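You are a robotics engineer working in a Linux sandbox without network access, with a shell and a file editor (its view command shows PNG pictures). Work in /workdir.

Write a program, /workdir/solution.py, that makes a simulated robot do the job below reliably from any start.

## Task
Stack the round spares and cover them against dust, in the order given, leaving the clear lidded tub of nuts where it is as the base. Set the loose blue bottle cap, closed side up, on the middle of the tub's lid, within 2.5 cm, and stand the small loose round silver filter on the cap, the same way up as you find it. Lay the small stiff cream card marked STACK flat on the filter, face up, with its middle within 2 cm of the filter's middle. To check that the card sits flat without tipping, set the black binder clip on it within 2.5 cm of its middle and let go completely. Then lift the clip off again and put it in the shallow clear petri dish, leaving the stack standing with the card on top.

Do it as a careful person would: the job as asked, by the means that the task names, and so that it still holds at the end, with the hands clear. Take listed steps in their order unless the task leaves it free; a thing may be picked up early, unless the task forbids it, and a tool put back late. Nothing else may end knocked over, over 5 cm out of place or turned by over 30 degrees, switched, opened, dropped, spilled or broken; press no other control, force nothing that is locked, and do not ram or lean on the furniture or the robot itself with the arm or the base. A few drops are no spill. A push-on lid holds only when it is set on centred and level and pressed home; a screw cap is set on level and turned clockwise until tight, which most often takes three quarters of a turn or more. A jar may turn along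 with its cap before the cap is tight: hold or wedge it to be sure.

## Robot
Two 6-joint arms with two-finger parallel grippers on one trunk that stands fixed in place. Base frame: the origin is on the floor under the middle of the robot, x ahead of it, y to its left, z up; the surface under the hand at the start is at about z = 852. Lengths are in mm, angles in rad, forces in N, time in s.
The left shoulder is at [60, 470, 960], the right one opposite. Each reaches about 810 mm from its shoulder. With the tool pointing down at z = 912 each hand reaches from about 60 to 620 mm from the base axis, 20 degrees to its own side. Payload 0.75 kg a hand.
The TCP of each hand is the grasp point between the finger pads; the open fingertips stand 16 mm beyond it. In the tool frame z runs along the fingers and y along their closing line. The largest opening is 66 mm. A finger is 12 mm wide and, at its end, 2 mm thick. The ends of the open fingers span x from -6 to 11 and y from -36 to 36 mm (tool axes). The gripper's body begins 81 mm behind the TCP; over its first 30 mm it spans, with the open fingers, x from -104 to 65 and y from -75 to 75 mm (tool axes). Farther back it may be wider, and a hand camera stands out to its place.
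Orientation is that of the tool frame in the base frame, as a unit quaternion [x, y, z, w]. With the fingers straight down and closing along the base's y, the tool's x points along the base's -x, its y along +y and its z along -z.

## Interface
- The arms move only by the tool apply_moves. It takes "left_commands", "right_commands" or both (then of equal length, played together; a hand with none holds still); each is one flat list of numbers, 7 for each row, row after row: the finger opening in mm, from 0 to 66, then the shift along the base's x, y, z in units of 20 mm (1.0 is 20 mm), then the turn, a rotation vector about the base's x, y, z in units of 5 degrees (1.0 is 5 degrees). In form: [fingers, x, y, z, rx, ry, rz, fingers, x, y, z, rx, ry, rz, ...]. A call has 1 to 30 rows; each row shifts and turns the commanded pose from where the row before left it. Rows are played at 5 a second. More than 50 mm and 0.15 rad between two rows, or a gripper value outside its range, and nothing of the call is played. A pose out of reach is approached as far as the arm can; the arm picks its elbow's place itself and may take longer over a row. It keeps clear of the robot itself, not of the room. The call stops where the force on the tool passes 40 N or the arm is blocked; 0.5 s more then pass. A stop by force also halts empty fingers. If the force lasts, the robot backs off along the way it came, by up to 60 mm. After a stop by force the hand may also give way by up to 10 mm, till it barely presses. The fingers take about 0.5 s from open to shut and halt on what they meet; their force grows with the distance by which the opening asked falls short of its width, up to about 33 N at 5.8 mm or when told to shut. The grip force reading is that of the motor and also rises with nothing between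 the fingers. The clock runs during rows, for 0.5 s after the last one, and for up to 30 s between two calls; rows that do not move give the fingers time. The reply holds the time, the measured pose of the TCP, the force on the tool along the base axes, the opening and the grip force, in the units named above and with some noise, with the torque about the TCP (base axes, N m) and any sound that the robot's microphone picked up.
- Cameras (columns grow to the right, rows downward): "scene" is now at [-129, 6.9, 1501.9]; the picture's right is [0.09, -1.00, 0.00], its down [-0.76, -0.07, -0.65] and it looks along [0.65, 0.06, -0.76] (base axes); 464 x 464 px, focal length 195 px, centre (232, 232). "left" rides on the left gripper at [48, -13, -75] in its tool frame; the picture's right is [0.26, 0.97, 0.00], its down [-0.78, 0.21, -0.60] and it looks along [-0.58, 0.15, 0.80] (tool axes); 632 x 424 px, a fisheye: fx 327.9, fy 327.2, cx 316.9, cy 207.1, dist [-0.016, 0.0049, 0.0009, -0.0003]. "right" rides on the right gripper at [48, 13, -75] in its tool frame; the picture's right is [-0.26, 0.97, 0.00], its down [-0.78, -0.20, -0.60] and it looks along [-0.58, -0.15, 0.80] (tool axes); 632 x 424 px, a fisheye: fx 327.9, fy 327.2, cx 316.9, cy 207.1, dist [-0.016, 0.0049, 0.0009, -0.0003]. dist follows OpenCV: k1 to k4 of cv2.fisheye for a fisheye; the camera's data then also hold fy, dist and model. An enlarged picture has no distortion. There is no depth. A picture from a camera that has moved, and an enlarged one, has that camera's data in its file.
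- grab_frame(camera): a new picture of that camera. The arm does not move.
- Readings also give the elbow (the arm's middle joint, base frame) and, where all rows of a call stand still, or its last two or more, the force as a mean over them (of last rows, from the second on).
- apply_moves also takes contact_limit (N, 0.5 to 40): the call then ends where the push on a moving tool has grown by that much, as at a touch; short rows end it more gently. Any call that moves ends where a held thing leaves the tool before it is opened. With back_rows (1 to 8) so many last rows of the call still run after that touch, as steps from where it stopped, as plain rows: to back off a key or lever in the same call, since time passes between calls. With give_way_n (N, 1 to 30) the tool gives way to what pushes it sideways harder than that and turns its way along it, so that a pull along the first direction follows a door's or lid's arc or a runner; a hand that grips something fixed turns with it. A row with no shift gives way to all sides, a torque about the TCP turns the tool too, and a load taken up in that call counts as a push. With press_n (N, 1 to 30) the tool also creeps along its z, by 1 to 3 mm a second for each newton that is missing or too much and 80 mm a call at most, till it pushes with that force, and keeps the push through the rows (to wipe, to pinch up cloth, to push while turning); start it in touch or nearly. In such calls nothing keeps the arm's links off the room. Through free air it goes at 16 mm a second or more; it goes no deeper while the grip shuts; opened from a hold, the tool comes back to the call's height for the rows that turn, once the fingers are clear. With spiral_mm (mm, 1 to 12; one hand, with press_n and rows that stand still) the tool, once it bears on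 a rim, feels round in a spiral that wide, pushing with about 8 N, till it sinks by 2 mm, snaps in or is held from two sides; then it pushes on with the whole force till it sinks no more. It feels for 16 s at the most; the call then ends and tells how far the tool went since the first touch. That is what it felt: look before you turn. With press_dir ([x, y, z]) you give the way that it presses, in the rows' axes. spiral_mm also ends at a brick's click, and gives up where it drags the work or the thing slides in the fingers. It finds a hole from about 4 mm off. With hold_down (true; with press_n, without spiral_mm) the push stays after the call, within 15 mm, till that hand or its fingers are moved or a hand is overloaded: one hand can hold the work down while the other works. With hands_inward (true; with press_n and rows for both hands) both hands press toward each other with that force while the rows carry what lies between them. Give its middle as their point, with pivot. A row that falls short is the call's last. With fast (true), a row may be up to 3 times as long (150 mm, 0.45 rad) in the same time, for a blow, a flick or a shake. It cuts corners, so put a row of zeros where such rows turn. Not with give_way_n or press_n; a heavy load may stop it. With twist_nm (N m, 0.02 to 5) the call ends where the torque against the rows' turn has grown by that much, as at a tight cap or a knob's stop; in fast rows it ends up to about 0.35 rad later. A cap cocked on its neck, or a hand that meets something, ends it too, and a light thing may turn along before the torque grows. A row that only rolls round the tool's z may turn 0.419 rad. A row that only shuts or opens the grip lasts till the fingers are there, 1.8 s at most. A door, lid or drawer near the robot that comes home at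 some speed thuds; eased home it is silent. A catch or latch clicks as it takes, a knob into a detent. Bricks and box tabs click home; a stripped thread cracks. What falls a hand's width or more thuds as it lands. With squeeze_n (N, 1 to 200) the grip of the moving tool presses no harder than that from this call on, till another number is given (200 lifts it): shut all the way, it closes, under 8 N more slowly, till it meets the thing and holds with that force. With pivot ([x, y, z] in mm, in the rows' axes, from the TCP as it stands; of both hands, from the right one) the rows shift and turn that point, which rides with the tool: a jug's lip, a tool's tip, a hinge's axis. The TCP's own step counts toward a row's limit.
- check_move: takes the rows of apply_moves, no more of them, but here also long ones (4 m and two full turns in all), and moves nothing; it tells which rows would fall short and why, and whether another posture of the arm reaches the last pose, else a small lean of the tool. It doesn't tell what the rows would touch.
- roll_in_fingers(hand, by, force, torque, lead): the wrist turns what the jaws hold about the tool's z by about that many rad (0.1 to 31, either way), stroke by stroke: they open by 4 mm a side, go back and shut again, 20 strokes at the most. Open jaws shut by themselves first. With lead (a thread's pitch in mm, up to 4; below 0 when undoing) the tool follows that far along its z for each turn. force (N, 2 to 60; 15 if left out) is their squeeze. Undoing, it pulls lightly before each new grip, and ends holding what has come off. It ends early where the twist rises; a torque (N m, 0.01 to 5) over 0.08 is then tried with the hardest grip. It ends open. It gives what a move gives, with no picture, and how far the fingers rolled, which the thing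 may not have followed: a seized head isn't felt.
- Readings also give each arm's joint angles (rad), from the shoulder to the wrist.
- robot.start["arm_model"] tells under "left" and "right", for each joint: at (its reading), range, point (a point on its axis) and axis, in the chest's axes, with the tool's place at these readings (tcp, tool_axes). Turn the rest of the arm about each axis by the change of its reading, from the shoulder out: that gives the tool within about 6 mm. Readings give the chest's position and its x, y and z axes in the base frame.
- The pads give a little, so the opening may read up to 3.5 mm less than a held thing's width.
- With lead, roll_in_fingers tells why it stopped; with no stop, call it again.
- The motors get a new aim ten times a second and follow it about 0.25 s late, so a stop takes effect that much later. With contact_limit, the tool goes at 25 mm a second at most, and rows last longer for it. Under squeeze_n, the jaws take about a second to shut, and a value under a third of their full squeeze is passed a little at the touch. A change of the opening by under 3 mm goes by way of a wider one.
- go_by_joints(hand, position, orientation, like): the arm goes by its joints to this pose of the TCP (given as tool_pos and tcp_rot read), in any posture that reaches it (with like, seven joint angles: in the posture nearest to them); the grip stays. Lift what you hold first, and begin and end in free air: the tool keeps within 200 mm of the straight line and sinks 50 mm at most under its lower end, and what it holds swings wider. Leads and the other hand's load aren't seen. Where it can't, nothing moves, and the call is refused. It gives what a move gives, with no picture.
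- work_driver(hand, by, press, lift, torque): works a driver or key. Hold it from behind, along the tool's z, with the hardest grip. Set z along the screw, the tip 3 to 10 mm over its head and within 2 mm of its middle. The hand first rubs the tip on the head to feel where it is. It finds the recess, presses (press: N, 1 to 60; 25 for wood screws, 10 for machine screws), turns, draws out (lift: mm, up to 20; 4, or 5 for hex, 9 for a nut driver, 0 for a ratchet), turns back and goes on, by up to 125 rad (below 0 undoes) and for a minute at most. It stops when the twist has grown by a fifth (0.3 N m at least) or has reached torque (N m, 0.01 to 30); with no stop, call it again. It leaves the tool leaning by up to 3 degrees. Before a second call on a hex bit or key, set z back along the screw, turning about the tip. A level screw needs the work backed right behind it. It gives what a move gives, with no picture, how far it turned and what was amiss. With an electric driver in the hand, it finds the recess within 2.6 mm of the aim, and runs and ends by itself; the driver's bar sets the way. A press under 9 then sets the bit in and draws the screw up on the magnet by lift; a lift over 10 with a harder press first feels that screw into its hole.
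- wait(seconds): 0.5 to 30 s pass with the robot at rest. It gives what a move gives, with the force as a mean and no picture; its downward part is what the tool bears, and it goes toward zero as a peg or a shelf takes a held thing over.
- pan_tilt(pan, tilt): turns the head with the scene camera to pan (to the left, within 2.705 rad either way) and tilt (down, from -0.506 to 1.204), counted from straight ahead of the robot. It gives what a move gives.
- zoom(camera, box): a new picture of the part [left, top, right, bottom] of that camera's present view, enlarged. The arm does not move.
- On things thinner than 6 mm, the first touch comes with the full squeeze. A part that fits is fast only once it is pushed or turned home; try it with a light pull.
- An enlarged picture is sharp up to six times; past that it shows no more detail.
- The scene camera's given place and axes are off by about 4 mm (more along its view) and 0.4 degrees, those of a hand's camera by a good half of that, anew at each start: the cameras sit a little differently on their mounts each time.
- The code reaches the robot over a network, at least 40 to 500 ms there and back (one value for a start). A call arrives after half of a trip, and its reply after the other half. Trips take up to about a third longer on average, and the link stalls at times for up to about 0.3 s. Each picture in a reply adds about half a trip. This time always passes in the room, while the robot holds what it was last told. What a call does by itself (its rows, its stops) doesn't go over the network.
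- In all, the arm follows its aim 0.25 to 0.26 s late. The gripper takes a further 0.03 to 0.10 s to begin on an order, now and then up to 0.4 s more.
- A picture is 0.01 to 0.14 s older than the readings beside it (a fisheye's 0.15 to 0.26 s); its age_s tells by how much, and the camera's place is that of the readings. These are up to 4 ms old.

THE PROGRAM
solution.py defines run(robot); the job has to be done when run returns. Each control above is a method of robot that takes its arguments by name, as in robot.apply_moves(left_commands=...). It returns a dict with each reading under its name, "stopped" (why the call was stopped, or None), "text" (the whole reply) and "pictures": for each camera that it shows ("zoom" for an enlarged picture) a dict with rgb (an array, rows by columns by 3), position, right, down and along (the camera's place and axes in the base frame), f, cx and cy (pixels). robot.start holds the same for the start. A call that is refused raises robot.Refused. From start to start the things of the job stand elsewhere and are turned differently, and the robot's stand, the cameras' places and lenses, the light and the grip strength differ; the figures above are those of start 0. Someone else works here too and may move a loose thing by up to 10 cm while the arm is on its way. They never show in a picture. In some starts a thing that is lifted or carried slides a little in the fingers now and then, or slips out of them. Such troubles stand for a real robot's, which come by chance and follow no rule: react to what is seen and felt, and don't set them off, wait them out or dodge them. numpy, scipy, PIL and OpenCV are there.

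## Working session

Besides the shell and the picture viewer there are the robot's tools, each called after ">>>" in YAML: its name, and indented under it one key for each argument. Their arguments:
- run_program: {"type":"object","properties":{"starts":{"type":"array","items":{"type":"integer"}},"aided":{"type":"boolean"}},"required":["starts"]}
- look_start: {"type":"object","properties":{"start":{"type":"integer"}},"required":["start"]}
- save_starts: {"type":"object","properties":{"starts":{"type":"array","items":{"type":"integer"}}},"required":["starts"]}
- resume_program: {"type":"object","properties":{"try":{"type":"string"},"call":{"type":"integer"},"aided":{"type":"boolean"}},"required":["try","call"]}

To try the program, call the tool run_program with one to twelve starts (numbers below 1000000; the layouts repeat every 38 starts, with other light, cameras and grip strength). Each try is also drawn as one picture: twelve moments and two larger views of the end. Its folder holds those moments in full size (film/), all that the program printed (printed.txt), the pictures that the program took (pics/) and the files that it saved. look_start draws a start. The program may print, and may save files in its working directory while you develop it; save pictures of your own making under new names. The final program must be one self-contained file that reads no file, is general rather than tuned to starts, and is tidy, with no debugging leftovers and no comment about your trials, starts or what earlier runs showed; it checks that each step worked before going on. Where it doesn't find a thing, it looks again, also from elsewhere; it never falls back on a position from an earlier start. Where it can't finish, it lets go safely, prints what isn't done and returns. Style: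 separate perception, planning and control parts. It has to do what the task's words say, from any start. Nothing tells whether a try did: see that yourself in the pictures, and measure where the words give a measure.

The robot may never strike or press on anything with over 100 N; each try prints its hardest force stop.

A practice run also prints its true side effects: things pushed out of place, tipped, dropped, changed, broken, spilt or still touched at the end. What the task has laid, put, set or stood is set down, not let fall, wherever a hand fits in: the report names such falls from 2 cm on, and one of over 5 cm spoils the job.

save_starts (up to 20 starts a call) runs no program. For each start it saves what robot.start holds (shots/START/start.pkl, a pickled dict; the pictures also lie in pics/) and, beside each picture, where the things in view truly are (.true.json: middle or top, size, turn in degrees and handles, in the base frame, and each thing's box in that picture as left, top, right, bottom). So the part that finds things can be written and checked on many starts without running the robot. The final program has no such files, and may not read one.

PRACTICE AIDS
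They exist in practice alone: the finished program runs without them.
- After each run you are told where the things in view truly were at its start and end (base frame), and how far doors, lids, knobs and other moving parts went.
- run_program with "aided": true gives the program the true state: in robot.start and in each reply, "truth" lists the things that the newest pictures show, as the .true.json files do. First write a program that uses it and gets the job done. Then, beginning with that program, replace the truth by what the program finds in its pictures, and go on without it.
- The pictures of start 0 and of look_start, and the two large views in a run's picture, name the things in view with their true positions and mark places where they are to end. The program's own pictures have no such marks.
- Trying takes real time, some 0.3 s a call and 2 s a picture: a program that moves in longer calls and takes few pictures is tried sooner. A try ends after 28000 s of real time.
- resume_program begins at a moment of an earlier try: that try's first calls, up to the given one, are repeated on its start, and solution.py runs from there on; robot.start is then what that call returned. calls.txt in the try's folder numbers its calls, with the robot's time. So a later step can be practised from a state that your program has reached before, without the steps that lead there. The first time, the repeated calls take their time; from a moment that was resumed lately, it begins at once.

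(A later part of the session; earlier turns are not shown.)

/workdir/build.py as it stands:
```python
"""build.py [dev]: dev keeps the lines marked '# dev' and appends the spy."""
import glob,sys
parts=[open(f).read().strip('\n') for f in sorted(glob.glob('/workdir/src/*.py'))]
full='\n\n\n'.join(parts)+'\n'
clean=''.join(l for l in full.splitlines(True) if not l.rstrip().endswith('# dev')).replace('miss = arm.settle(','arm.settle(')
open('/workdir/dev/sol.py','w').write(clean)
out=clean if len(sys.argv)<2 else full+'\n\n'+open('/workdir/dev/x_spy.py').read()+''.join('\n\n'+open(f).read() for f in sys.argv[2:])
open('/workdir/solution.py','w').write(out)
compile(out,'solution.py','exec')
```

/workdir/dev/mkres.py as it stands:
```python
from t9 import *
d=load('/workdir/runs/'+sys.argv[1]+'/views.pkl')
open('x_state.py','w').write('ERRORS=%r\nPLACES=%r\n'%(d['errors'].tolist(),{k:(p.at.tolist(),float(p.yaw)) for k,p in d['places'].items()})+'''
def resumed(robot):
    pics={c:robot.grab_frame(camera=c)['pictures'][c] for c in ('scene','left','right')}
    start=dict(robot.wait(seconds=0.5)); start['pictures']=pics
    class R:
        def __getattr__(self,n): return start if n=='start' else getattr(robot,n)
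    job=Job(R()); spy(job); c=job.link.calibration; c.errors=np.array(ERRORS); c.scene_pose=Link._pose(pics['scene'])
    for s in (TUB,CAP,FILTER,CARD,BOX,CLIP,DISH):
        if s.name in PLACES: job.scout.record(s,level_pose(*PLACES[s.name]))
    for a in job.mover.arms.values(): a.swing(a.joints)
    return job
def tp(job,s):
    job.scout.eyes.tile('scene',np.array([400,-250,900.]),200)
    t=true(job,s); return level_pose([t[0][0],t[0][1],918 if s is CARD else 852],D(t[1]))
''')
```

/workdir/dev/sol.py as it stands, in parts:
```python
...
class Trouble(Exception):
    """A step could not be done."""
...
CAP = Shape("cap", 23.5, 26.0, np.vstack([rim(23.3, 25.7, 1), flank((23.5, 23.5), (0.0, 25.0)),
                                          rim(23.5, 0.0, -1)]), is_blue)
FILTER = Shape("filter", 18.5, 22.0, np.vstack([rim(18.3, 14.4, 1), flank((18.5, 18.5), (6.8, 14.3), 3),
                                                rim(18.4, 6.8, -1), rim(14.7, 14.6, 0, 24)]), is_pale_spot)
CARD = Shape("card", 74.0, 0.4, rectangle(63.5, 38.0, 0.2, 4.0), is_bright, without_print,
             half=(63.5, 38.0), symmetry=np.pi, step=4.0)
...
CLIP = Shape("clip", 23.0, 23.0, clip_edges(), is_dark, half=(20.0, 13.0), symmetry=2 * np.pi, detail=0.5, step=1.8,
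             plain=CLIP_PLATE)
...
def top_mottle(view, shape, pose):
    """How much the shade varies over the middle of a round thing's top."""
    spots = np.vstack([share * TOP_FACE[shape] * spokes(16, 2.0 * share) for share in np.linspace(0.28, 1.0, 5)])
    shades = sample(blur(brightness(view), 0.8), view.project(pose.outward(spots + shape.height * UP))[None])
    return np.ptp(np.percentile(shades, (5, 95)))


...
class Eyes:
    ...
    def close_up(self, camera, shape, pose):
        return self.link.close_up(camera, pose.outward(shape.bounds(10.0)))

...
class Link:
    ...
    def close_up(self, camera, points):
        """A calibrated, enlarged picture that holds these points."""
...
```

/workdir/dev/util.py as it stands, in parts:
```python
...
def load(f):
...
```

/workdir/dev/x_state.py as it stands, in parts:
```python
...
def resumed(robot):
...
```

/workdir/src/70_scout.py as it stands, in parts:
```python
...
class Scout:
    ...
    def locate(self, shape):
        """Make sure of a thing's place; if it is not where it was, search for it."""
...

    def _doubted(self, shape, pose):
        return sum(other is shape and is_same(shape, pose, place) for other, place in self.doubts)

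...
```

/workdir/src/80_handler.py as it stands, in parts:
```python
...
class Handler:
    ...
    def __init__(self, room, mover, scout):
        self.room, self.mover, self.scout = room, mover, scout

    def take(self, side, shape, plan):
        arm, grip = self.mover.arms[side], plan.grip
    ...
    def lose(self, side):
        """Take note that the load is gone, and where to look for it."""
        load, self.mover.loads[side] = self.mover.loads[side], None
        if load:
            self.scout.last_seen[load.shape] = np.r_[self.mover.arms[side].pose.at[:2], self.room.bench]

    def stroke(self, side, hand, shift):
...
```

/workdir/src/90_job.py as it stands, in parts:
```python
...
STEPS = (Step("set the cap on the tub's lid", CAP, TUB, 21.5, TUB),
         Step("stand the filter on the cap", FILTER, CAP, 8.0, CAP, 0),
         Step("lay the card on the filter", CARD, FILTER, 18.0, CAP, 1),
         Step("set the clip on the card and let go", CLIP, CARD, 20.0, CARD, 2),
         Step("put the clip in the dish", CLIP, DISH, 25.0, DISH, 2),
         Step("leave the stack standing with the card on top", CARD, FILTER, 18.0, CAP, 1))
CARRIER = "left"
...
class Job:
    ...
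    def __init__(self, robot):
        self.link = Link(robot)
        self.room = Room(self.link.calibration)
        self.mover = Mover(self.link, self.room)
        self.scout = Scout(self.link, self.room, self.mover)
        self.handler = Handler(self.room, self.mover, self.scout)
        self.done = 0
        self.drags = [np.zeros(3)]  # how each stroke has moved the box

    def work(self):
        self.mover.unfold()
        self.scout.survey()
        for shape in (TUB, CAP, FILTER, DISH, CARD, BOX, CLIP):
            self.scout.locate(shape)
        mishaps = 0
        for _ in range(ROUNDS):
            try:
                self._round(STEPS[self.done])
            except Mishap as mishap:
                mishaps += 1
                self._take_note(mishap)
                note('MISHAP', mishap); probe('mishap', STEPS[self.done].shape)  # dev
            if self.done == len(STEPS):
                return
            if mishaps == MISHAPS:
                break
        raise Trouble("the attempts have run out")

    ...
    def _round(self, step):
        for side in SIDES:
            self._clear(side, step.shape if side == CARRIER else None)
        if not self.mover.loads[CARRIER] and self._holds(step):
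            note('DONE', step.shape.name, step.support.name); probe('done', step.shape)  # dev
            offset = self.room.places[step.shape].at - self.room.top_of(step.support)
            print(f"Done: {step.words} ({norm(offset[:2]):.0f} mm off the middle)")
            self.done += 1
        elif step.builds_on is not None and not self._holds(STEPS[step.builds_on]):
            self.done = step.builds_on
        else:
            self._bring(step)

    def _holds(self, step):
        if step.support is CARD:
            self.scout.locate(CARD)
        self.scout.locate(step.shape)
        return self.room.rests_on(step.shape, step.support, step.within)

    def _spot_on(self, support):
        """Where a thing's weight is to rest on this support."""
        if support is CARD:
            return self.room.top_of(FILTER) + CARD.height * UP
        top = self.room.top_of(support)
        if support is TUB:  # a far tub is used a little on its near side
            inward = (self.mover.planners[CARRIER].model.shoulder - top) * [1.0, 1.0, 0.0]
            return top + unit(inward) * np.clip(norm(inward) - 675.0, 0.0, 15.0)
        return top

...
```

```bash
cd /workdir; python3 - <<'E'
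def sub(f,a,b,n=1):
    s=open(f).read(); assert s.count(a)==n,(f,a,s.count(a)); open(f,'w').write(s.replace(a,b))
f='src/70_scout.py'
sub(f,'''    def _doubted(self, shape, pose):''','''    def has_plain_top(self, shape):
        pose = self.room.places[shape]
        return top_mottle(self.eyes.close_up("scene", shape, pose), shape, pose) < 0.17

    def _doubted(self, shape, pose):''')
f='src/80_handler.py'
sub(f,'''        self.room, self.mover, self.scout = room, mover, scout
''','''        self.room, self.mover, self.scout = room, mover, scout
        self.fallen = set()
''')
sub(f,'''        if load:
            self.scout.last_seen''','''        if load:
            self.fallen.add(load.shape)
            self.scout.last_seen''')
f='src/90_job.py'
sub(f,'''        self.drags = [np.zeros(3)]  # how each stroke has moved the box
''','''        self.drags = [np.zeros(3)]  # how each stroke has moved the box
        self.plain_tops = {CAP: True}  # whether a round thing's top is plain when it is the right way up
''')
sub(f,'''            self.scout.locate(shape)
        mishaps = 0
''','''            self.scout.locate(shape)
        self.plain_tops[FILTER] = self.scout.has_plain_top(FILTER)
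        mishaps = 0
''')
sub(f,'''        if not self.mover.loads[CARRIER] and self._holds(step):
''','''        if not self.mover.loads[CARRIER] and self._holds(step):
            self._check_way_up(step.shape)
''')
sub(f,'''    def _spot_on(self, support):''','''    def _check_way_up(self, shape):
        if shape in self.handler.fallen and shape in self.plain_tops:
            if self.scout.has_plain_top(shape) != self.plain_tops[shape]:
                raise Trouble(f"the {shape.name} has turned over in its fall")

    def _spot_on(self, support):''')
E
grep -n "DONE filter" runs/033_start87/log.txt; cd dev; python3 mkres.py 033_start87; cat > x15.py <<'E'
def run(robot):
    job=resumed(robot); room=job.room
    room.places.pop(CARD); room.places.pop(CLIP)
    job.done=1; job.plain_tops[FILTER]=False; job.handler.fallen.add(FILTER)
    try: job._round(STEPS[1])
    except Trouble as t: print('Stopped:',t)
    job.plain_tops[FILTER]=True
    job._round(STEPS[1])
E
cd ..; python3 build.py dev dev/x_state.py dev/x15.py
```

```text
73:[131 t242 v36] DONE filter cap
```

>>> resume_program:
  try: "033_start87"
  call: 131
  aided: true

```text
start 87: the program ran to its end; ended at 246 s after 10 calls; force stops 0; side effects: new filter tipped; picture: runs/048_start87/film.png
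truly, at the start (base frame, mm): cap middle [650.0, 300.0, 865.0], turned -90.0 degrees; tub lid middle [664.0, 173.0, 973.0], turned 154.0 degrees; spare filter middle [557.0, 365.0, 863.0], turned -85.0 degrees; sample card middle [470.0, -155.0, 918.0], turned -90.0 degrees; binder clip middle [553.0, -28.0, 858.0], turned 41.0 degrees; weighing dish top [483.0, 157.0, 856.0], turned 15.0 degrees; pump button middle [323.0, 797.0, 1042.0], slid to -0.0 (shut 0.0, open 2.0); right lid latch middle [348.0, 735.0, 978.0], turned to 90.0 degrees (shut 0.0, open 90.0); printer flap middle [322.0, 845.0, 985.0], turned to 0.0 degrees (shut 0.0, open 80.0); print button middle [325.0, 892.0, 1042.0], slid to -0.0 (shut 0.0, open 2.0); box of nitrile gloves middle [470.0, -220.0, 885.0], turned -90.0 degrees; analyser lid middle [380.0, 982.0, 1181.0], turned to 183.5 degrees (shut 0.0, open 184.0); clip jaw middle [552.0, -27.0, 864.0], turned to -0.0 degrees (shut 0.0, open 35.0); petri dish middle [483.0, 157.0, 859.0], turned 15.0 degrees; mains connector middle [604.0, -11.0, 860.0], turned 0.0 degrees; left fuse cap middle [324.0, 1063.0, 915.0], turned -91.0 degrees
truly, at the end (base frame, mm): cap middle [660.0, 174.0, 987.0], turned -50.0 degrees; tub lid middle [662.0, 174.0, 973.0], turned 154.0 degrees; spare filter middle [660.0, 173.0, 1011.0], turned -42.0 degrees; sample card middle [470.0, -155.0, 918.0], turned -90.0 degrees; weighing dish top [483.0, 157.0, 856.0], turned 15.0 degrees; box of nitrile gloves middle [470.0, -220.0, 885.0], turned -90.0 degrees; left toolbox latch middle [632.0, -339.0, 991.0], turned to -0.0 degrees (shut 0.0, open 100.0); right lid latch middle [348.0, 735.0, 978.0], turned to 90.0 degrees (shut 0.0, open 90.0)
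truly, parts that move: pump button slides from 0 (shut) to 2 (open) mm: -0 at the start, -0 to -0 on the way, -0 at the end; right lid latch turns from 0 (shut) to 90 (open) degrees: 90 at the start, 90 to 90 on the way, 90 at the end; printer flap turns from 0 (shut) to 80 (open) degrees: 0 at the start, 0 to 0 on the way, 0 at the end; print button slides from 0 (shut) to 2 (open) mm: -0 at the start, -0 to -0 on the way, -0 at the end; analyser lid turns from 0 (shut) to 184 (open) degrees: 183.5 at the start, 183.5 to 183.5 on the way, 183.5 at the end; clip jaw turns from 0 (shut) to 35 (open) degrees: -0 at the start, -0 to -0 on the way, -0 at the end; left toolbox latch turns from 0 (shut) to 100 (open) degrees: -0 at the start, -0 to -0 on the way, -0 at the end; toolbox lid turns from 0 (shut) to 105 (open) degrees: -0 at the start, -0 to -0 on the way, -0 at the end
Stopped: the filter has turned over in its fall
Done: stand the filter on the cap (0 mm off the middle)
```

```bash
cd /workdir; python3 build.py; rm -f solution_clean_042.py; wc -l solution.py; awk 'length>120' solution.py | wc -l; grep -nE "note\(|probe|spy|truth|open\(|pickle|# dev|start [0-9]|trial|earlier run" solution.py; python3 - <<'E'
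import ast,re,collections
src=open('/workdir/solution.py').read(); t=ast.parse(src)
names=collections.Counter(re.findall(r'\w+',src))
defs=[n.name for n in ast.walk(t) if isinstance(n,(ast.FunctionDef,ast.ClassDef))]+[x.id for n in t.body if isinstance(n,ast.Assign) for g in n.targets for x in ast.walk(g) if isinstance(x,ast.Name)]
print([d for d in defs if names[d]<2])
for n in ast.walk(t):
    if isinstance(n,ast.FunctionDef):
        st={x.id for x in ast.walk(n) if isinstance(x,ast.Name) and isinstance(x.ctx,ast.Store)}; ld={x.id for x in ast.walk(n) if isinstance(x,ast.Name) and isinstance(x.ctx,ast.Load)}
        if st-ld-{'_'}: print(n.name,st-ld)
E
cat src/10_geometry.py src/20_calibration.py | grep -nE '#|"""' | cut -c1-140
```

```text
2191 solution.py
0
2043:                self._take_note(mishap)
2058:                    self._take_note(trouble)
2060:    def _take_note(self, trouble):
['__matmul__']
1:# ======================================================================================
2:# Geometry
3:# ======================================================================================
48:    """A frame: its origin and its axes (as columns)."""
68:        """Shifted by change[:3] and turned about its origin by change[3:] (outer axes)."""
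88:    """Fingers swung from straight down towards `heading` by `tilt`, then rolled."""
94:    """An arm's geometry; the left arm's roll joints count the other way round (`mirror`)."""
99:        """The elbow, the wrist and the pose of the TCP."""
115:        """The elbow-up joint vectors that give this pose, `margin` inside the joints' ranges."""
141:        """Coarse joint readings, improved with the finer reading of the tool's pose."""
159:    """Points of the finger on the +y side when it is shut."""
168:# The hand, in its own frame
170:PINCH = np.array([2.5, 0.0, 12.0])  # where the fingertips meet
171:TIP = np.array([8.0, 0.0, 16.0])  # the corner of the shut fingertips that is lowest when they slant
184:    """Sets of points whose convex hulls hold the fingers, the hand and the forearm."""
192:    """A picture, the pose of its camera (axes: right, down, along) and its lens."""
201:    hidden: np.ndarray = None  # the pixels that a hand covers
212:        """Pixel (column, row) of each point; far outside the picture if it lies behind."""
239:        """This view, with the pixels marked that these convex parts of the robot hide."""
255:# ======================================================================================
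256:# Perception: self-calibration on the bench's mottled pattern
257:# ======================================================================================
272:    """Values of an image at an array (rows x columns x 2) of sub-pixel places."""
279:    """The same for a list of places of any length."""
302:    """The band-passed picture laid on the bench, and where it shows bare bench."""
316:    """One pattern of the whole bench from the scene camera's enlarged tiles."""
330:    """Grid cells of `pattern` and the cells of `reference` that show the same spot."""
356:    """Joint offsets, camera mounts, arm bases and bench height that make all cameras agree."""
392:        """Match a hand camera's picture to the map, ever more narrowly; tell if that worked."""
405:        """Spots round which the cameras have seen the bench's own pattern and nothing on it."""
410:        """The angle by which this hand's pictures typically still disagree with the map."""
426:        """Rays of the hand camera and of the scene camera to the same spots, in their own axes."""
```

>>> run_program:
  starts: [22,24,32,36,96,99,113,114,117,119,121,123]

```text
start 22: the simulator could not run this start; take another

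start 24: the simulator could not run this start; take another

start 32: the simulator could not run this start; take another

start 36: the simulator could not run this start; take another

start 96: the simulator could not run this start; take another

start 99: the simulator could not run this start; take another

start 113: the program ran to its end; ended at 526 s after 230 calls; force stops 0; side effects: none; picture: runs/049_start113/film.png
truly, at the start (base frame, mm): cap middle [550.0, 200.0, 865.0], turned -90.0 degrees; tub lid middle [491.0, 71.0, 973.0], turned -7.0 degrees; spare filter middle [363.0, 318.0, 863.0], turned -114.0 degrees; sample card middle [370.0, -255.0, 918.0], turned -90.0 degrees; binder clip middle [392.0, -142.0, 858.0], turned -111.0 degrees; weighing dish top [346.0, 151.0, 856.0], turned -42.0 degrees; read key middle [243.0, 755.0, 1128.0], slid to -0.0 (shut 0.0, open 2.0); span key middle [244.0, 792.0, 1128.0], slid to -0.0 (shut 0.0, open 2.0); pump button middle [224.0, 697.0, 1042.0], slid to -0.0 (shut 0.0, open 2.0); print button middle [225.0, 792.0, 1042.0], slid to -0.0 (shut 0.0, open 2.0); analyser lid middle [280.0, 882.0, 1181.0], turned to 183.5 degrees (shut 0.0, open 184.0); printer flap middle [223.0, 745.0, 985.0], turned to 0.0 degrees (shut 0.0, open 80.0); right lid latch middle [248.0, 635.0, 978.0], turned to 90.0 degrees (shut 0.0, open 90.0); clip jaw middle [392.0, -143.0, 864.0], turned to -0.0 degrees (shut 0.0, open 35.0); power button middle [225.0, 763.0, 914.0], slid to -0.0 (shut 0.0, open 2.0); box of nitrile gloves middle [370.0, -320.0, 885.0], turned -90.0 degrees
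truly, at the end (base frame, mm): cap middle [489.0, 72.0, 987.0], turned -88.0 degrees; tub lid middle [489.0, 72.0, 973.0], turned -7.0 degrees; spare filter middle [489.0, 72.0, 1011.0], turned -159.0 degrees; sample card middle [488.0, 72.0, 1023.0], turned -76.0 degrees; binder clip middle [350.0, 149.0, 862.0], turned -104.0 degrees; weighing dish top [346.0, 151.0, 856.0], turned -42.0 degrees; left toolbox latch middle [532.0, -439.0, 991.0], turned to -0.0 degrees (shut 0.0, open 100.0); box of nitrile gloves middle [370.0, -320.0, 885.0], turned -90.0 degrees; right lid latch middle [248.0, 635.0, 978.0], turned to 90.0 degrees (shut 0.0, open 90.0); tube cap middle [588.0, 468.0, 953.0], turned -90.0 degrees; result slip middle [497.0, -340.0, 852.0], its own corners [[472.0, -260.0, 852.0], [472.0, -420.0, 852.0], [522.0, -420.0, 853.0], [522.0, -260.0, 852.0]], 100% lying open; mains adaptor middle [504.0, -486.0, 873.0], turned -90.0 degrees; clip jaw middle [350.0, 149.0, 868.0], turned to -0.0 degrees (shut 0.0, open 35.0); tube cap middle [588.0, 510.0, 953.0], turned -90.0 degrees; petri dish middle [346.0, 151.0, 859.0], turned -42.0 degrees; pen middle [537.0, -350.0, 857.0], turned -90.0 degrees
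truly, parts that move: read key slides from 0 (shut) to 2 (open) mm: -0 at the start, -0 to -0 on the way, -0 at the end; span key slides from 0 (shut) to 2 (open) mm: -0 at the start, -0 to -0 on the way, -0 at the end; pump button slides from 0 (shut) to 2 (open) mm: -0 at the start, -0 to -0 on the way, -0 at the end; print button slides from 0 (shut) to 2 (open) mm: -0 at the start, -0 to -0 on the way, -0 at the end; analyser lid turns from 0 (shut) to 184 (open) degrees: 183.5 at the start, 183.5 to 183.5 on the way, 183.5 at the end; printer flap turns from 0 (shut) to 80 (open) degrees: 0 at the start, 0 to 0 on the way, 0 at the end; right lid latch turns from 0 (shut) to 90 (open) degrees: 90 at the start, 90 to 90 on the way, 90 at the end; clip jaw turns from 0 (shut) to 35 (open) degrees: -0 at the start, -0 to -0 on the way, -0 at the end
Done: set the cap on the tub's lid (2 mm off the middle)
Done: stand the filter on the cap (0 mm off the middle)
Done: lay the card on the filter (2 mm off the middle)
Done: set the clip on the card and let go (1 mm off the middle)
Done: put the clip in the dish (4 mm off the middle)
Done: leave the stack standing with the card on top (3 mm off the middle)
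The stack stands with the card on top, and the clip is in the dish.

start 114: the program ran to its end; ended at 400 s after 198 calls; force stops 0; side effects: none; picture: runs/049_start114/film.png
truly, at the start (base frame, mm): cap middle [600.0, 250.0, 865.0], turned -90.0 degrees; tub lid middle [581.0, 148.0, 973.0], turned 81.0 degrees; spare filter middle [495.0, 333.0, 863.0], turned -175.0 degrees; sample card middle [420.0, -205.0, 918.0], turned -90.0 degrees; weighing dish top [333.0, 158.0, 856.0], turned -134.0 degrees; petri dish middle [333.0, 158.0, 859.0], turned -134.0 degrees; box of nitrile gloves middle [420.0, -270.0, 885.0], turned -90.0 degrees; clip jaw middle [483.0, -31.0, 864.0], turned to -0.0 degrees (shut 0.0, open 35.0); tub of tube nuts middle [581.0, 148.0, 911.0], turned 81.0 degrees; tube nut middle [564.0, 156.0, 862.0], turned 104.0 degrees; mains connector middle [554.0, -61.0, 860.0], turned 0.0 degrees; tool drawer middle [443.0, 220.0, 719.0], slid to 0.0 (shut 0.0, open 360.0); result slip middle [547.0, -290.0, 852.0], its own corners [[522.0, -210.0, 852.0], [522.0, -370.0, 852.0], [572.0, -370.0, 853.0], [572.0, -210.0, 852.0]], 100% lying open; left toolbox latch middle [582.0, -389.0, 991.0], turned to -0.0 degrees (shut 0.0, open 100.0)
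truly, at the end (base frame, mm): cap middle [582.0, 147.0, 987.0], turned -61.0 degrees; tub lid middle [580.0, 149.0, 973.0], turned 81.0 degrees; spare filter middle [580.0, 148.0, 1011.0], turned -160.0 degrees; sample card middle [581.0, 149.0, 1023.0], turned -59.0 degrees; binder clip middle [339.0, 158.0, 862.0], turned 73.0 degrees; weighing dish top [334.0, 162.0, 856.0], turned -134.0 degrees; left toolbox latch middle [582.0, -389.0, 991.0], turned to -0.0 degrees (shut 0.0, open 100.0); box of nitrile gloves middle [420.0, -270.0, 885.0], turned -90.0 degrees; right lid latch middle [298.0, 685.0, 978.0], turned to 90.0 degrees (shut 0.0, open 90.0); clip jaw middle [338.0, 159.0, 868.0], turned to -0.0 degrees (shut 0.0, open 35.0); petri dish middle [334.0, 162.0, 859.0], turned -134.0 degrees
truly, parts that move: clip jaw turns from 0 (shut) to 35 (open) degrees: -0 at the start, -0 to -0 on the way, -0 at the end; tool drawer slides from 0 (shut) to 360 (open) mm: 0 at the start, 0 to 0 on the way, 0 at the end; left toolbox latch turns from 0 (shut) to 100 (open) degrees: -0 at the start, -0 to -0 on the way, -0 at the end; right lid latch turns from 0 (shut) to 90 (open) degrees: 90 at the start, 90 to 90 on the way, 90 at the end; toolbox lid turns from 0 (shut) to 105 (open) degrees: -0 at the start, -0 to -0 on the way, -0 at the end; toolbox handle turns from 0 (shut) to 95 (open) degrees: -0 at the start, -0 to -0 on the way, -0 at the end; right toolbox latch turns from 0 (shut) to 100 (open) degrees: -0 at the start, -0 to -0 on the way, -0 at the end
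Done: set the cap on the tub's lid (5 mm off the middle)
Done: stand the filter on the cap (1 mm off the middle)
Done: lay the card on the filter (1 mm off the middle)
Done: set the clip on the card and let go (7 mm off the middle)
Done: put the clip in the dish (5 mm off the middle)
Done: leave the stack standing with the card on top (2 mm off the middle)
The stack stands with the card on top, and the clip is in the dish.

start 117: the program ran to its end; ended at 254 s after 119 calls; force stops 0; side effects: new filter tipped; picture: runs/049_start117/film.png
truly, at the start (base frame, mm): cap middle [600.0, 200.0, 865.0], turned -90.0 degrees; tub lid middle [559.0, 75.0, 973.0], turned -123.0 degrees; spare filter middle [415.0, 253.0, 863.0], turned -10.0 degrees; sample card middle [420.0, -255.0, 918.0], turned -90.0 degrees; binder clip middle [424.0, -162.0, 858.0], turned 40.0 degrees; weighing dish top [404.0, 91.0, 856.0], turned 143.0 degrees; read key middle [293.0, 755.0, 1128.0], slid to -0.0 (shut 0.0, open 2.0); span key middle [294.0, 792.0, 1128.0], slid to -0.0 (shut 0.0, open 2.0); pump button middle [274.0, 697.0, 1042.0], slid to -0.0 (shut 0.0, open 2.0); print button middle [275.0, 792.0, 1042.0], slid to -0.0 (shut 0.0, open 2.0); ignite key middle [295.0, 867.0, 1128.0], slid to -0.0 (shut 0.0, open 2.0); analyser lid middle [330.0, 882.0, 1181.0], turned to 183.5 degrees (shut 0.0, open 184.0); printer flap middle [273.0, 745.0, 985.0], turned to 0.0 degrees (shut 0.0, open 80.0); right lid latch middle [298.0, 635.0, 978.0], turned to 90.0 degrees (shut 0.0, open 90.0); heater switch middle [297.0, 932.0, 1134.0], turned to -11.0 degrees (shut -11.0, open 11.0); clip jaw middle [423.0, -161.0, 864.0], turned to -0.0 degrees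 (shut 0.0, open 35.0)
truly, at the end (base frame, mm): cap middle [558.0, 73.0, 987.0], turned -90.0 degrees; tub lid middle [555.0, 79.0, 973.0], turned -122.0 degrees; spare filter middle [557.0, 73.0, 1011.0], turned -53.0 degrees; sample card middle [420.0, -255.0, 918.0], turned -90.0 degrees; weighing dish top [404.0, 91.0, 856.0], turned 143.0 degrees; right lid latch middle [298.0, 635.0, 978.0], turned to 90.0 degrees (shut 0.0, open 90.0); box of nitrile gloves middle [420.0, -320.0, 885.0], turned -90.0 degrees; left toolbox latch middle [582.0, -439.0, 991.0], turned to -0.0 degrees (shut 0.0, open 100.0); clip jaw middle [423.0, -161.0, 864.0], turned to -0.0 degrees (shut 0.0, open 35.0)
truly, parts that move: read key slides from 0 (shut) to 2 (open) mm: -0 at the start, -0 to -0 on the way, -0 at the end; span key slides from 0 (shut) to 2 (open) mm: -0 at the start, -0 to -0 on the way, -0 at the end; pump button slides from 0 (shut) to 2 (open) mm: -0 at the start, -0 to -0 on the way, -0 at the end; print button slides from 0 (shut) to 2 (open) mm: -0 at the start, -0 to -0 on the way, -0 at the end; ignite key slides from 0 (shut) to 2 (open) mm: -0 at the start, -0 to -0 on the way, -0 at the end; analyser lid turns from 0 (shut) to 184 (open) degrees: 183.5 at the start, 183.5 to 183.5 on the way, 183.5 at the end; printer flap turns from 0 (shut) to 80 (open) degrees: 0 at the start, 0 to 0 on the way, 0 at the end; right lid latch turns from 0 (shut) to 90 (open) degrees: 90 at the start, 90 to 90 on the way, 90 at the end
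Done: set the cap on the tub's lid (2 mm off the middle)
Trouble: the left hand has lost what it held
Stopped: the filter has turned over in its fall
Not done: stand the filter on the cap
Not done: lay the card on the filter
Not done: set the clip on the card and let go
Not done: put the clip in the dish
Not done: leave the stack standing with the card on top

start 119: the program ran to its end; ended at 572 s after 287 calls; force stops 0; side effects: none; picture: runs/049_start119/film.png
truly, at the start (base frame, mm): cap middle [550.0, 250.0, 865.0], turned -90.0 degrees; tub lid middle [540.0, 127.0, 973.0], turned 172.0 degrees; spare filter middle [478.0, 366.0, 863.0], turned 3.0 degrees; sample card middle [370.0, -205.0, 918.0], turned -90.0 degrees; binder clip middle [381.0, -114.0, 858.0], turned -11.0 degrees; weighing dish top [354.0, 71.0, 856.0], turned -173.0 degrees; clip jaw middle [381.0, -113.0, 864.0], turned to -0.0 degrees (shut 0.0, open 35.0); petri dish middle [354.0, 71.0, 859.0], turned -173.0 degrees; box of nitrile gloves middle [370.0, -270.0, 885.0], turned -90.0 degrees; tub of tube nuts middle [540.0, 127.0, 911.0], turned 172.0 degrees; tube nut middle [521.0, 130.0, 862.0], turned 172.0 degrees; tube nut middle [537.0, 146.0, 862.0], turned -96.0 degrees; tube nut middle [532.0, 110.0, 862.0], turned -165.0 degrees; mains connector middle [504.0, -61.0, 860.0], turned 0.0 degrees; result slip middle [497.0, -290.0, 852.0], its own corners [[472.0, -210.0, 852.0], [472.0, -370.0, 852.0], [522.0, -370.0, 853.0], [522.0, -210.0, 852.0]], 100% lying open; tool drawer middle [393.0, 220.0, 719.0], slid to 0.0 (shut 0.0, open 360.0)
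truly, at the end (base frame, mm): cap middle [541.0, 126.0, 987.0], turned -82.0 degrees; tub lid middle [538.0, 128.0, 973.0], turned 171.0 degrees; spare filter middle [539.0, 127.0, 1011.0], turned 3.0 degrees; sample card middle [538.0, 128.0, 1023.0], turned -60.0 degrees; binder clip middle [354.0, 64.0, 862.0], turned 0.0 degrees; weighing dish top [354.0, 71.0, 856.0], turned -173.0 degrees; left toolbox latch middle [532.0, -389.0, 991.0], turned to -0.0 degrees (shut 0.0, open 100.0); box of nitrile gloves middle [373.0, -259.0, 885.0], turned -89.0 degrees; right lid latch middle [248.0, 685.0, 978.0], turned to 90.0 degrees (shut 0.0, open 90.0); mains adaptor middle [504.0, -436.0, 873.0], turned -90.0 degrees; toolbox lid middle [629.0, -510.0, 1020.0], turned to -0.0 degrees (shut 0.0, open 105.0); right toolbox latch middle [542.0, -629.0, 991.0], turned to -0.0 degrees (shut 0.0, open 100.0); toolbox handle middle [648.0, -509.0, 1033.0], turned to -0.0 degrees (shut 0.0, open 95.0); result slip middle [497.0, -290.0, 852.0], its own corners [[472.0, -210.0, 852.0], [472.0, -370.0, 852.0], [522.0, -370.0, 853.0], [522.0, -210.0, 852.0]], 100% lying open; tube cap middle [588.0, 518.0, 953.0], turned -90.0 degrees; tube cap middle [588.0, 560.0, 953.0], turned -90.0 degrees
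truly, parts that move: clip jaw turns from 0 (shut) to 35 (open) degrees: -0 at the start, -0 to -0 on the way, -0 at the end; tool drawer slides from 0 (shut) to 360 (open) mm: 0 at the start, 0 to 0 on the way, 0 at the end; right lid latch turns from 0 (shut) to 90 (open) degrees: 90 at the start, 90 to 90 on the way, 90 at the end; toolbox lid turns from 0 (shut) to 105 (open) degrees: -0 at the start, -0 to -0 on the way, -0 at the end; toolbox handle turns from 0 (shut) to 95 (open) degrees: -0 at the start, -0 to -0 on the way, -0 at the end; right toolbox latch turns from 0 (shut) to 100 (open) degrees: -0 at the start, -0 to -0 on the way, -0 at the end; left toolbox latch turns from 0 (shut) to 100 (open) degrees: -0 at the start, -0 to -0 on the way, -0 at the end
Done: set the cap on the tub's lid (4 mm off the middle)
Done: stand the filter on the cap (1 mm off the middle)
Trouble: the card is not where it was
Done: lay the card on the filter (2 mm off the middle)
Done: set the clip on the card and let go (4 mm off the middle)
Done: put the clip in the dish (7 mm off the middle)
Done: leave the stack standing with the card on top (3 mm off the middle)
The stack stands with the card on top, and the clip is in the dish.

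start 121: the program ran to its end; ended at 511 s after 252 calls; force stops 0; side effects: none; picture: runs/049_start121/film.png
truly, at the start (base frame, mm): cap middle [650.0, 200.0, 865.0], turned -90.0 degrees; tub lid middle [620.0, 85.0, 973.0], turned -154.0 degrees; spare filter middle [504.0, 265.0, 863.0], turned 32.0 degrees; sample card middle [470.0, -255.0, 918.0], turned -90.0 degrees; weighing dish top [402.0, 49.0, 856.0], turned -121.0 degrees; pump button middle [323.0, 697.0, 1042.0], slid to -0.0 (shut 0.0, open 2.0); print button middle [325.0, 792.0, 1042.0], slid to -0.0 (shut 0.0, open 2.0); right lid latch middle [348.0, 635.0, 978.0], turned to 90.0 degrees (shut 0.0, open 90.0); printer flap middle [322.0, 745.0, 985.0], turned to 0.0 degrees (shut 0.0, open 80.0); analyser lid middle [380.0, 882.0, 1181.0], turned to 183.5 degrees (shut 0.0, open 184.0); box of nitrile gloves middle [470.0, -320.0, 885.0], turned -90.0 degrees; power button middle [325.0, 763.0, 914.0], slid to -0.0 (shut 0.0, open 2.0); petri dish middle [402.0, 49.0, 859.0], turned -121.0 degrees; clip jaw middle [581.0, -222.0, 864.0], turned to -0.0 degrees (shut 0.0, open 35.0); mains connector middle [604.0, -111.0, 860.0], turned 0.0 degrees; dust cap middle [320.0, 896.0, 916.0], turned -91.0 degrees
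truly, at the end (base frame, mm): cap middle [618.0, 86.0, 987.0], turned -83.0 degrees; tub lid middle [619.0, 86.0, 973.0], turned -155.0 degrees; spare filter middle [617.0, 89.0, 1011.0], turned 56.0 degrees; sample card middle [617.0, 90.0, 1023.0], turned -74.0 degrees; binder clip middle [404.0, 43.0, 862.0], turned 8.0 degrees; weighing dish top [402.0, 49.0, 856.0], turned -121.0 degrees; right lid latch middle [348.0, 635.0, 978.0], turned to 90.0 degrees (shut 0.0, open 90.0); box of nitrile gloves middle [470.0, -320.0, 885.0], turned -90.0 degrees; left toolbox latch middle [632.0, -439.0, 991.0], turned to -0.0 degrees (shut 0.0, open 100.0); printer flap middle [322.0, 745.0, 985.0], turned to 0.0 degrees (shut 0.0, open 80.0)
truly, parts that move: pump button slides from 0 (shut) to 2 (open) mm: -0 at the start, -0 to -0 on the way, -0 at the end; print button slides from 0 (shut) to 2 (open) mm: -0 at the start, -0 to -0 on the way, -0 at the end; right lid latch turns from 0 (shut) to 90 (open) degrees: 90 at the start, 90 to 90 on the way, 90 at the end; printer flap turns from 0 (shut) to 80 (open) degrees: 0 at the start, 0 to 0 on the way, 0 at the end; analyser lid turns from 0 (shut) to 184 (open) degrees: 183.5 at the start, 183.5 to 183.5 on the way, 183.5 at the end; power button slides from 0 (shut) to 2 (open) mm: -0 at the start, -0 to -0 on the way, -0 at the end; clip jaw turns from 0 (shut) to 35 (open) degrees: -0 at the start, -0 to -0 on the way, -0 at the end; left toolbox latch turns from 0 (shut) to 100 (open) degrees: -0 at the start, -0 to -0 on the way, -0 at the end
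Done: set the cap on the tub's lid (1 mm off the middle)
Done: stand the filter on the cap (3 mm off the middle)
Done: lay the card on the filter (1 mm off the middle)
Done: set the clip on the card and let go (6 mm off the middle)
Done: put the clip in the dish (5 mm off the middle)
Done: leave the stack standing with the card on top (2 mm off the middle)
The stack stands with the card on top, and the clip is in the dish.

start 123: the program ran to its end; ended at 493 s after 252 calls; force stops 0; side effects: none; picture: runs/049_start123/film.png
truly, at the start (base frame, mm): cap middle [650.0, 250.0, 865.0], turned -90.0 degrees; tub lid middle [577.0, 87.0, 973.0], turned 89.0 degrees; spare filter middle [576.0, 215.0, 863.0], turned -92.0 degrees; sample card middle [470.0, -205.0, 918.0], turned -90.0 degrees; binder clip middle [458.0, -117.0, 858.0], turned 174.0 degrees; weighing dish top [408.0, 24.0, 856.0], turned 45.0 degrees; pump button middle [323.0, 747.0, 1042.0], slid to -0.0 (shut 0.0, open 2.0); right lid latch middle [348.0, 685.0, 978.0], turned to 90.0 degrees (shut 0.0, open 90.0); printer flap middle [322.0, 795.0, 985.0], turned to 0.0 degrees (shut 0.0, open 80.0); clip jaw middle [458.0, -117.0, 864.0], turned to -0.0 degrees (shut 0.0, open 35.0); petri dish middle [408.0, 24.0, 859.0], turned 45.0 degrees; analyser lid middle [380.0, 932.0, 1181.0], turned to 183.5 degrees (shut 0.0, open 184.0); box of nitrile gloves middle [470.0, -270.0, 885.0], turned -90.0 degrees; dust cap middle [320.0, 946.0, 916.0], turned -91.0 degrees; right fuse cap middle [323.0, 984.0, 915.0], turned -91.0 degrees; tub of tube nuts middle [577.0, 87.0, 911.0], turned 89.0 degrees
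truly, at the end (base frame, mm): cap middle [572.0, 92.0, 987.0], turned -89.0 degrees; tub lid middle [569.0, 92.0, 973.0], turned 89.0 degrees; spare filter middle [572.0, 89.0, 1011.0], turned -70.0 degrees; sample card middle [569.0, 88.0, 1023.0], turned -66.0 degrees; binder clip middle [412.0, 23.0, 862.0], turned 68.0 degrees; weighing dish top [408.0, 24.0, 856.0], turned 45.0 degrees; box of nitrile gloves middle [470.0, -270.0, 885.0], turned -90.0 degrees; right lid latch middle [348.0, 685.0, 978.0], turned to 90.0 degrees (shut 0.0, open 90.0); left toolbox latch middle [632.0, -389.0, 991.0], turned to -0.0 degrees (shut 0.0, open 100.0)
truly, parts that move: pump button slides from 0 (shut) to 2 (open) mm: -0 at the start, -0 to -0 on the way, -0 at the end; right lid latch turns from 0 (shut) to 90 (open) degrees: 90 at the start, 90 to 90 on the way, 90 at the end; printer flap turns from 0 (shut) to 80 (open) degrees: 0 at the start, 0 to 0 on the way, 0 at the end; clip jaw turns from 0 (shut) to 35 (open) degrees: -0 at the start, -0 to -0 on the way, -0 at the end; analyser lid turns from 0 (shut) to 184 (open) degrees: 183.5 at the start, 183.5 to 183.5 on the way, 183.5 at the end; left toolbox latch turns from 0 (shut) to 100 (open) degrees: -0 at the start, -0 to -0 on the way, -0 at the end; toolbox lid turns from 0 (shut) to 105 (open) degrees: -0 at the start, -0 to -0 on the way, -0 at the end; toolbox handle turns from 0 (shut) to 95 (open) degrees: -0 at the start, -0 to -0 on the way, -0 at the end
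Done: set the cap on the tub's lid (3 mm off the middle)
Done: stand the filter on the cap (2 mm off the middle)
Done: lay the card on the filter (3 mm off the middle)
Trouble: the clip is not where it was
Done: set the clip on the card and let go (11 mm off the middle)
Done: put the clip in the dish (4 mm off the middle)
Done: leave the stack standing with the card on top (5 mm off the middle)
The stack stands with the card on top, and the clip is in the dish.
```

```bash
cd /workdir; sed -n 85,190p src/10_geometry.py; grep -n "JOINT_RANGE =" -A2 src/10_geometry.py; tail -32 runs/049_start117/calls.txt | tr '\n' ';'
```

```text
def hand_axes(heading, tilt, roll=0.0):
    """Fingers swung from straight down towards `heading` by `tilt`, then rolled."""
    return about_z(heading) @ about_y(np.pi - tilt) @ about_z(roll)


@dataclass(frozen=True, eq=False)
class Kinematics:
    """An arm's geometry; the left arm's roll joints count the other way round (`mirror`)."""
    shoulder: np.ndarray
    mirror: float

    def chain(self, joints):
        """The elbow, the wrist and the pose of the TCP."""
        axes = about_z(self.mirror * joints[0]) @ about_y(joints[1])
        elbow = self.shoulder + axes @ UPPER_ARM
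        axes = axes @ about_y(joints[2])
        wrist = elbow + FOREARM * axes[:, 2]
        axes = axes @ about_z(self.mirror * joints[3]) @ about_y(joints[4]) @ about_z(self.mirror * joints[5])
        return elbow, wrist, Pose(wrist + WRIST_TO_TCP * axes[:, 2], axes)

    def forward(self, joints):
        return self.chain(joints)[2]

    def jacobian(self, joints):
        pose = self.forward(joints)
        return np.array([pose.change_to(self.forward(joints + step)) / 1e-4 for step in 1e-4 * np.eye(6)]).T

    def postures(self, pose, margin=0.1):
        """The elbow-up joint vectors that give this pose, `margin` inside the joints' ranges."""
        upper = norm(UPPER_ARM)
        wrist = pose.at - WRIST_TO_TCP * pose.axes[:, 2] - self.shoulder
        span = norm(wrist)
        if not 100.0 < span < upper + FOREARM:
            return []
        heading, slope = bearing(wrist), np.arctan2(norm(wrist[:2]), wrist[2])
        above = np.arccos((upper ** 2 + span ** 2 - FOREARM ** 2) / (2 * upper * span))
        below = np.arccos((FOREARM ** 2 + span ** 2 - upper ** 2) / (2 * FOREARM * span))
        shoulder = slope - above - np.arctan2(UPPER_ARM[0], UPPER_ARM[2])
        rest = (about_z(heading) @ about_y(slope + below)).T @ pose.axes
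        found = []
        for flip in (1.0, -1.0):
            joints = np.array([self.mirror * heading, shoulder, slope + below - shoulder,
                               self.mirror * np.arctan2(flip * rest[1, 2], flip * rest[0, 2]),
                               flip * np.arccos(np.clip(rest[2, 2], -1.0, 1.0)),
                               self.mirror * np.arctan2(flip * rest[2, 1], -flip * rest[2, 0])])
            if np.all(joints > JOINT_RANGE[:, 0] + margin) and np.all(joints < JOINT_RANGE[:, 1] - margin):
                found.append(joints)
        return found

    def nearest_posture(self, pose, joints):
        found = self.postures(pose, margin=0.03)
        return min(found, key=lambda other: np.abs(other - joints).sum()) if found else None

    def sharpened(self, joints, pose):
        """Coarse joint readings, improved with the finer reading of the tool's pose."""
        weight = np.repeat([1 / 0.1, 1 / 0.0007], 3)
        slope = weight[:, None] * self.jacobian(joints)
        miss = weight * self.forward(joints).change_to(pose)
        return joints + np.linalg.solve(slope.T @ slope + np.eye(6) / 0.0007 ** 2, slope.T @ miss)


NOMINAL = {"left": Kinematics(np.array([60.0, 470.0, 960.0]), -1.0),
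           "right": Kinematics(np.array([60.0, -470.0, 960.0]), 1.0)}


def block_surface(*spans, step=16.0):
    ticks = [np.linspace(low, high, int(np.ceil((high - low) / step)) + 1) for low, high in spans]
    points = np.stack(np.meshgrid(*ticks), -1).reshape(-1, 3)
    return points[(points[..., None] == np.array(spans)).any((1, 2))]


def finger_surface():
    """Points of the finger on the +y side when it is shut."""
    levels, sides = (-76, -55, -40, 16), ((-20, -26, -21, -3), (20, 26, 18, 8), (8, 7, 6, 0), (28, 28, 26, 2))
    points = []
    for z in (16, 10, 2, -8, -18, -29, -40, -48, -55, -66, -76):
        back, front, inner, outer = (np.interp(z, levels, side) for side in sides)
        points += [(x, y, z) for x in (back, (back + front) / 2, front) for y in (inner, outer)]
    return np.array(points)


# The hand, in its own frame
OPEN = 66.0
PINCH = np.array([2.5, 0.0, 12.0])  # where the fingertips meet
TIP = np.array([8.0, 0.0, 16.0])  # the corner of the shut fingertips that is lowest when they slant
FINGER = finger_surface()
PALM = [block_surface((-32, 22), (-76, 76), (-105, -73)), block_surface((-40, 25), (-30, 30), (-200, -105)),
        block_surface((-115, -60), (-26, 26), (-141, -94)), block_surface((41, 65), (-26, 26), (-97, -73))]
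ARM_RADIUS = 45.0


def finger_parts(hand, opening):
    finger = FINGER + [0.0, opening / 2, 0.0]
    return [hand.outward(finger), hand.outward(finger * [1.0, -1.0, 1.0])]


def arm_parts(model, joints, opening):
    """Sets of points whose convex hulls hold the fingers, the hand and the forearm."""
    elbow, wrist, hand = model.chain(joints)
    ball = ARM_RADIUS * np.vstack([np.eye(3), -np.eye(3)])
    return finger_parts(hand, opening) + [hand.outward(part) for part in PALM] + [np.r_[elbow + ball, wrist + ball]]


@dataclass(frozen=True, eq=False)
8:JOINT_RANGE = np.array([[-3.054, 3.054], [-1.815, 1.221], [0.035, 3.106],
9-                        [-3.054, 3.054], [-1.832, 2.199], [-3.054, 3.054]])
10-
88 179.3 s apply_moves;89 182.2 s apply_moves;90 185.8 s apply_moves;91 188.8 s apply_moves;92 193.8 s apply_moves;93 194.2 s zoom;94 194.8 s zoom;95 195.3 s zoom;96 198.8 s apply_moves;97 204.7 s apply_moves;98 205.1 s zoom;99 208.0 s apply_moves;100 209.8 s apply_moves;101 210.2 s zoom;102 215.1 s apply_moves;103 218.1 s apply_moves;104 221.4 s apply_moves;105 224.4 s apply_moves;106 224.7 s zoom;107 231.3 s apply_moves;108 231.6 s zoom;109 232.2 s zoom;110 235.4 s apply_moves;111 236.9 s apply_moves;112 237.2 s zoom;113 237.8 s zoom;114 240.9 s apply_moves;115 242.5 s apply_moves;116 247.6 s apply_moves;117 252.7 s apply_moves;118 253.0 s zoom;119 253.6 s zoom;
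```

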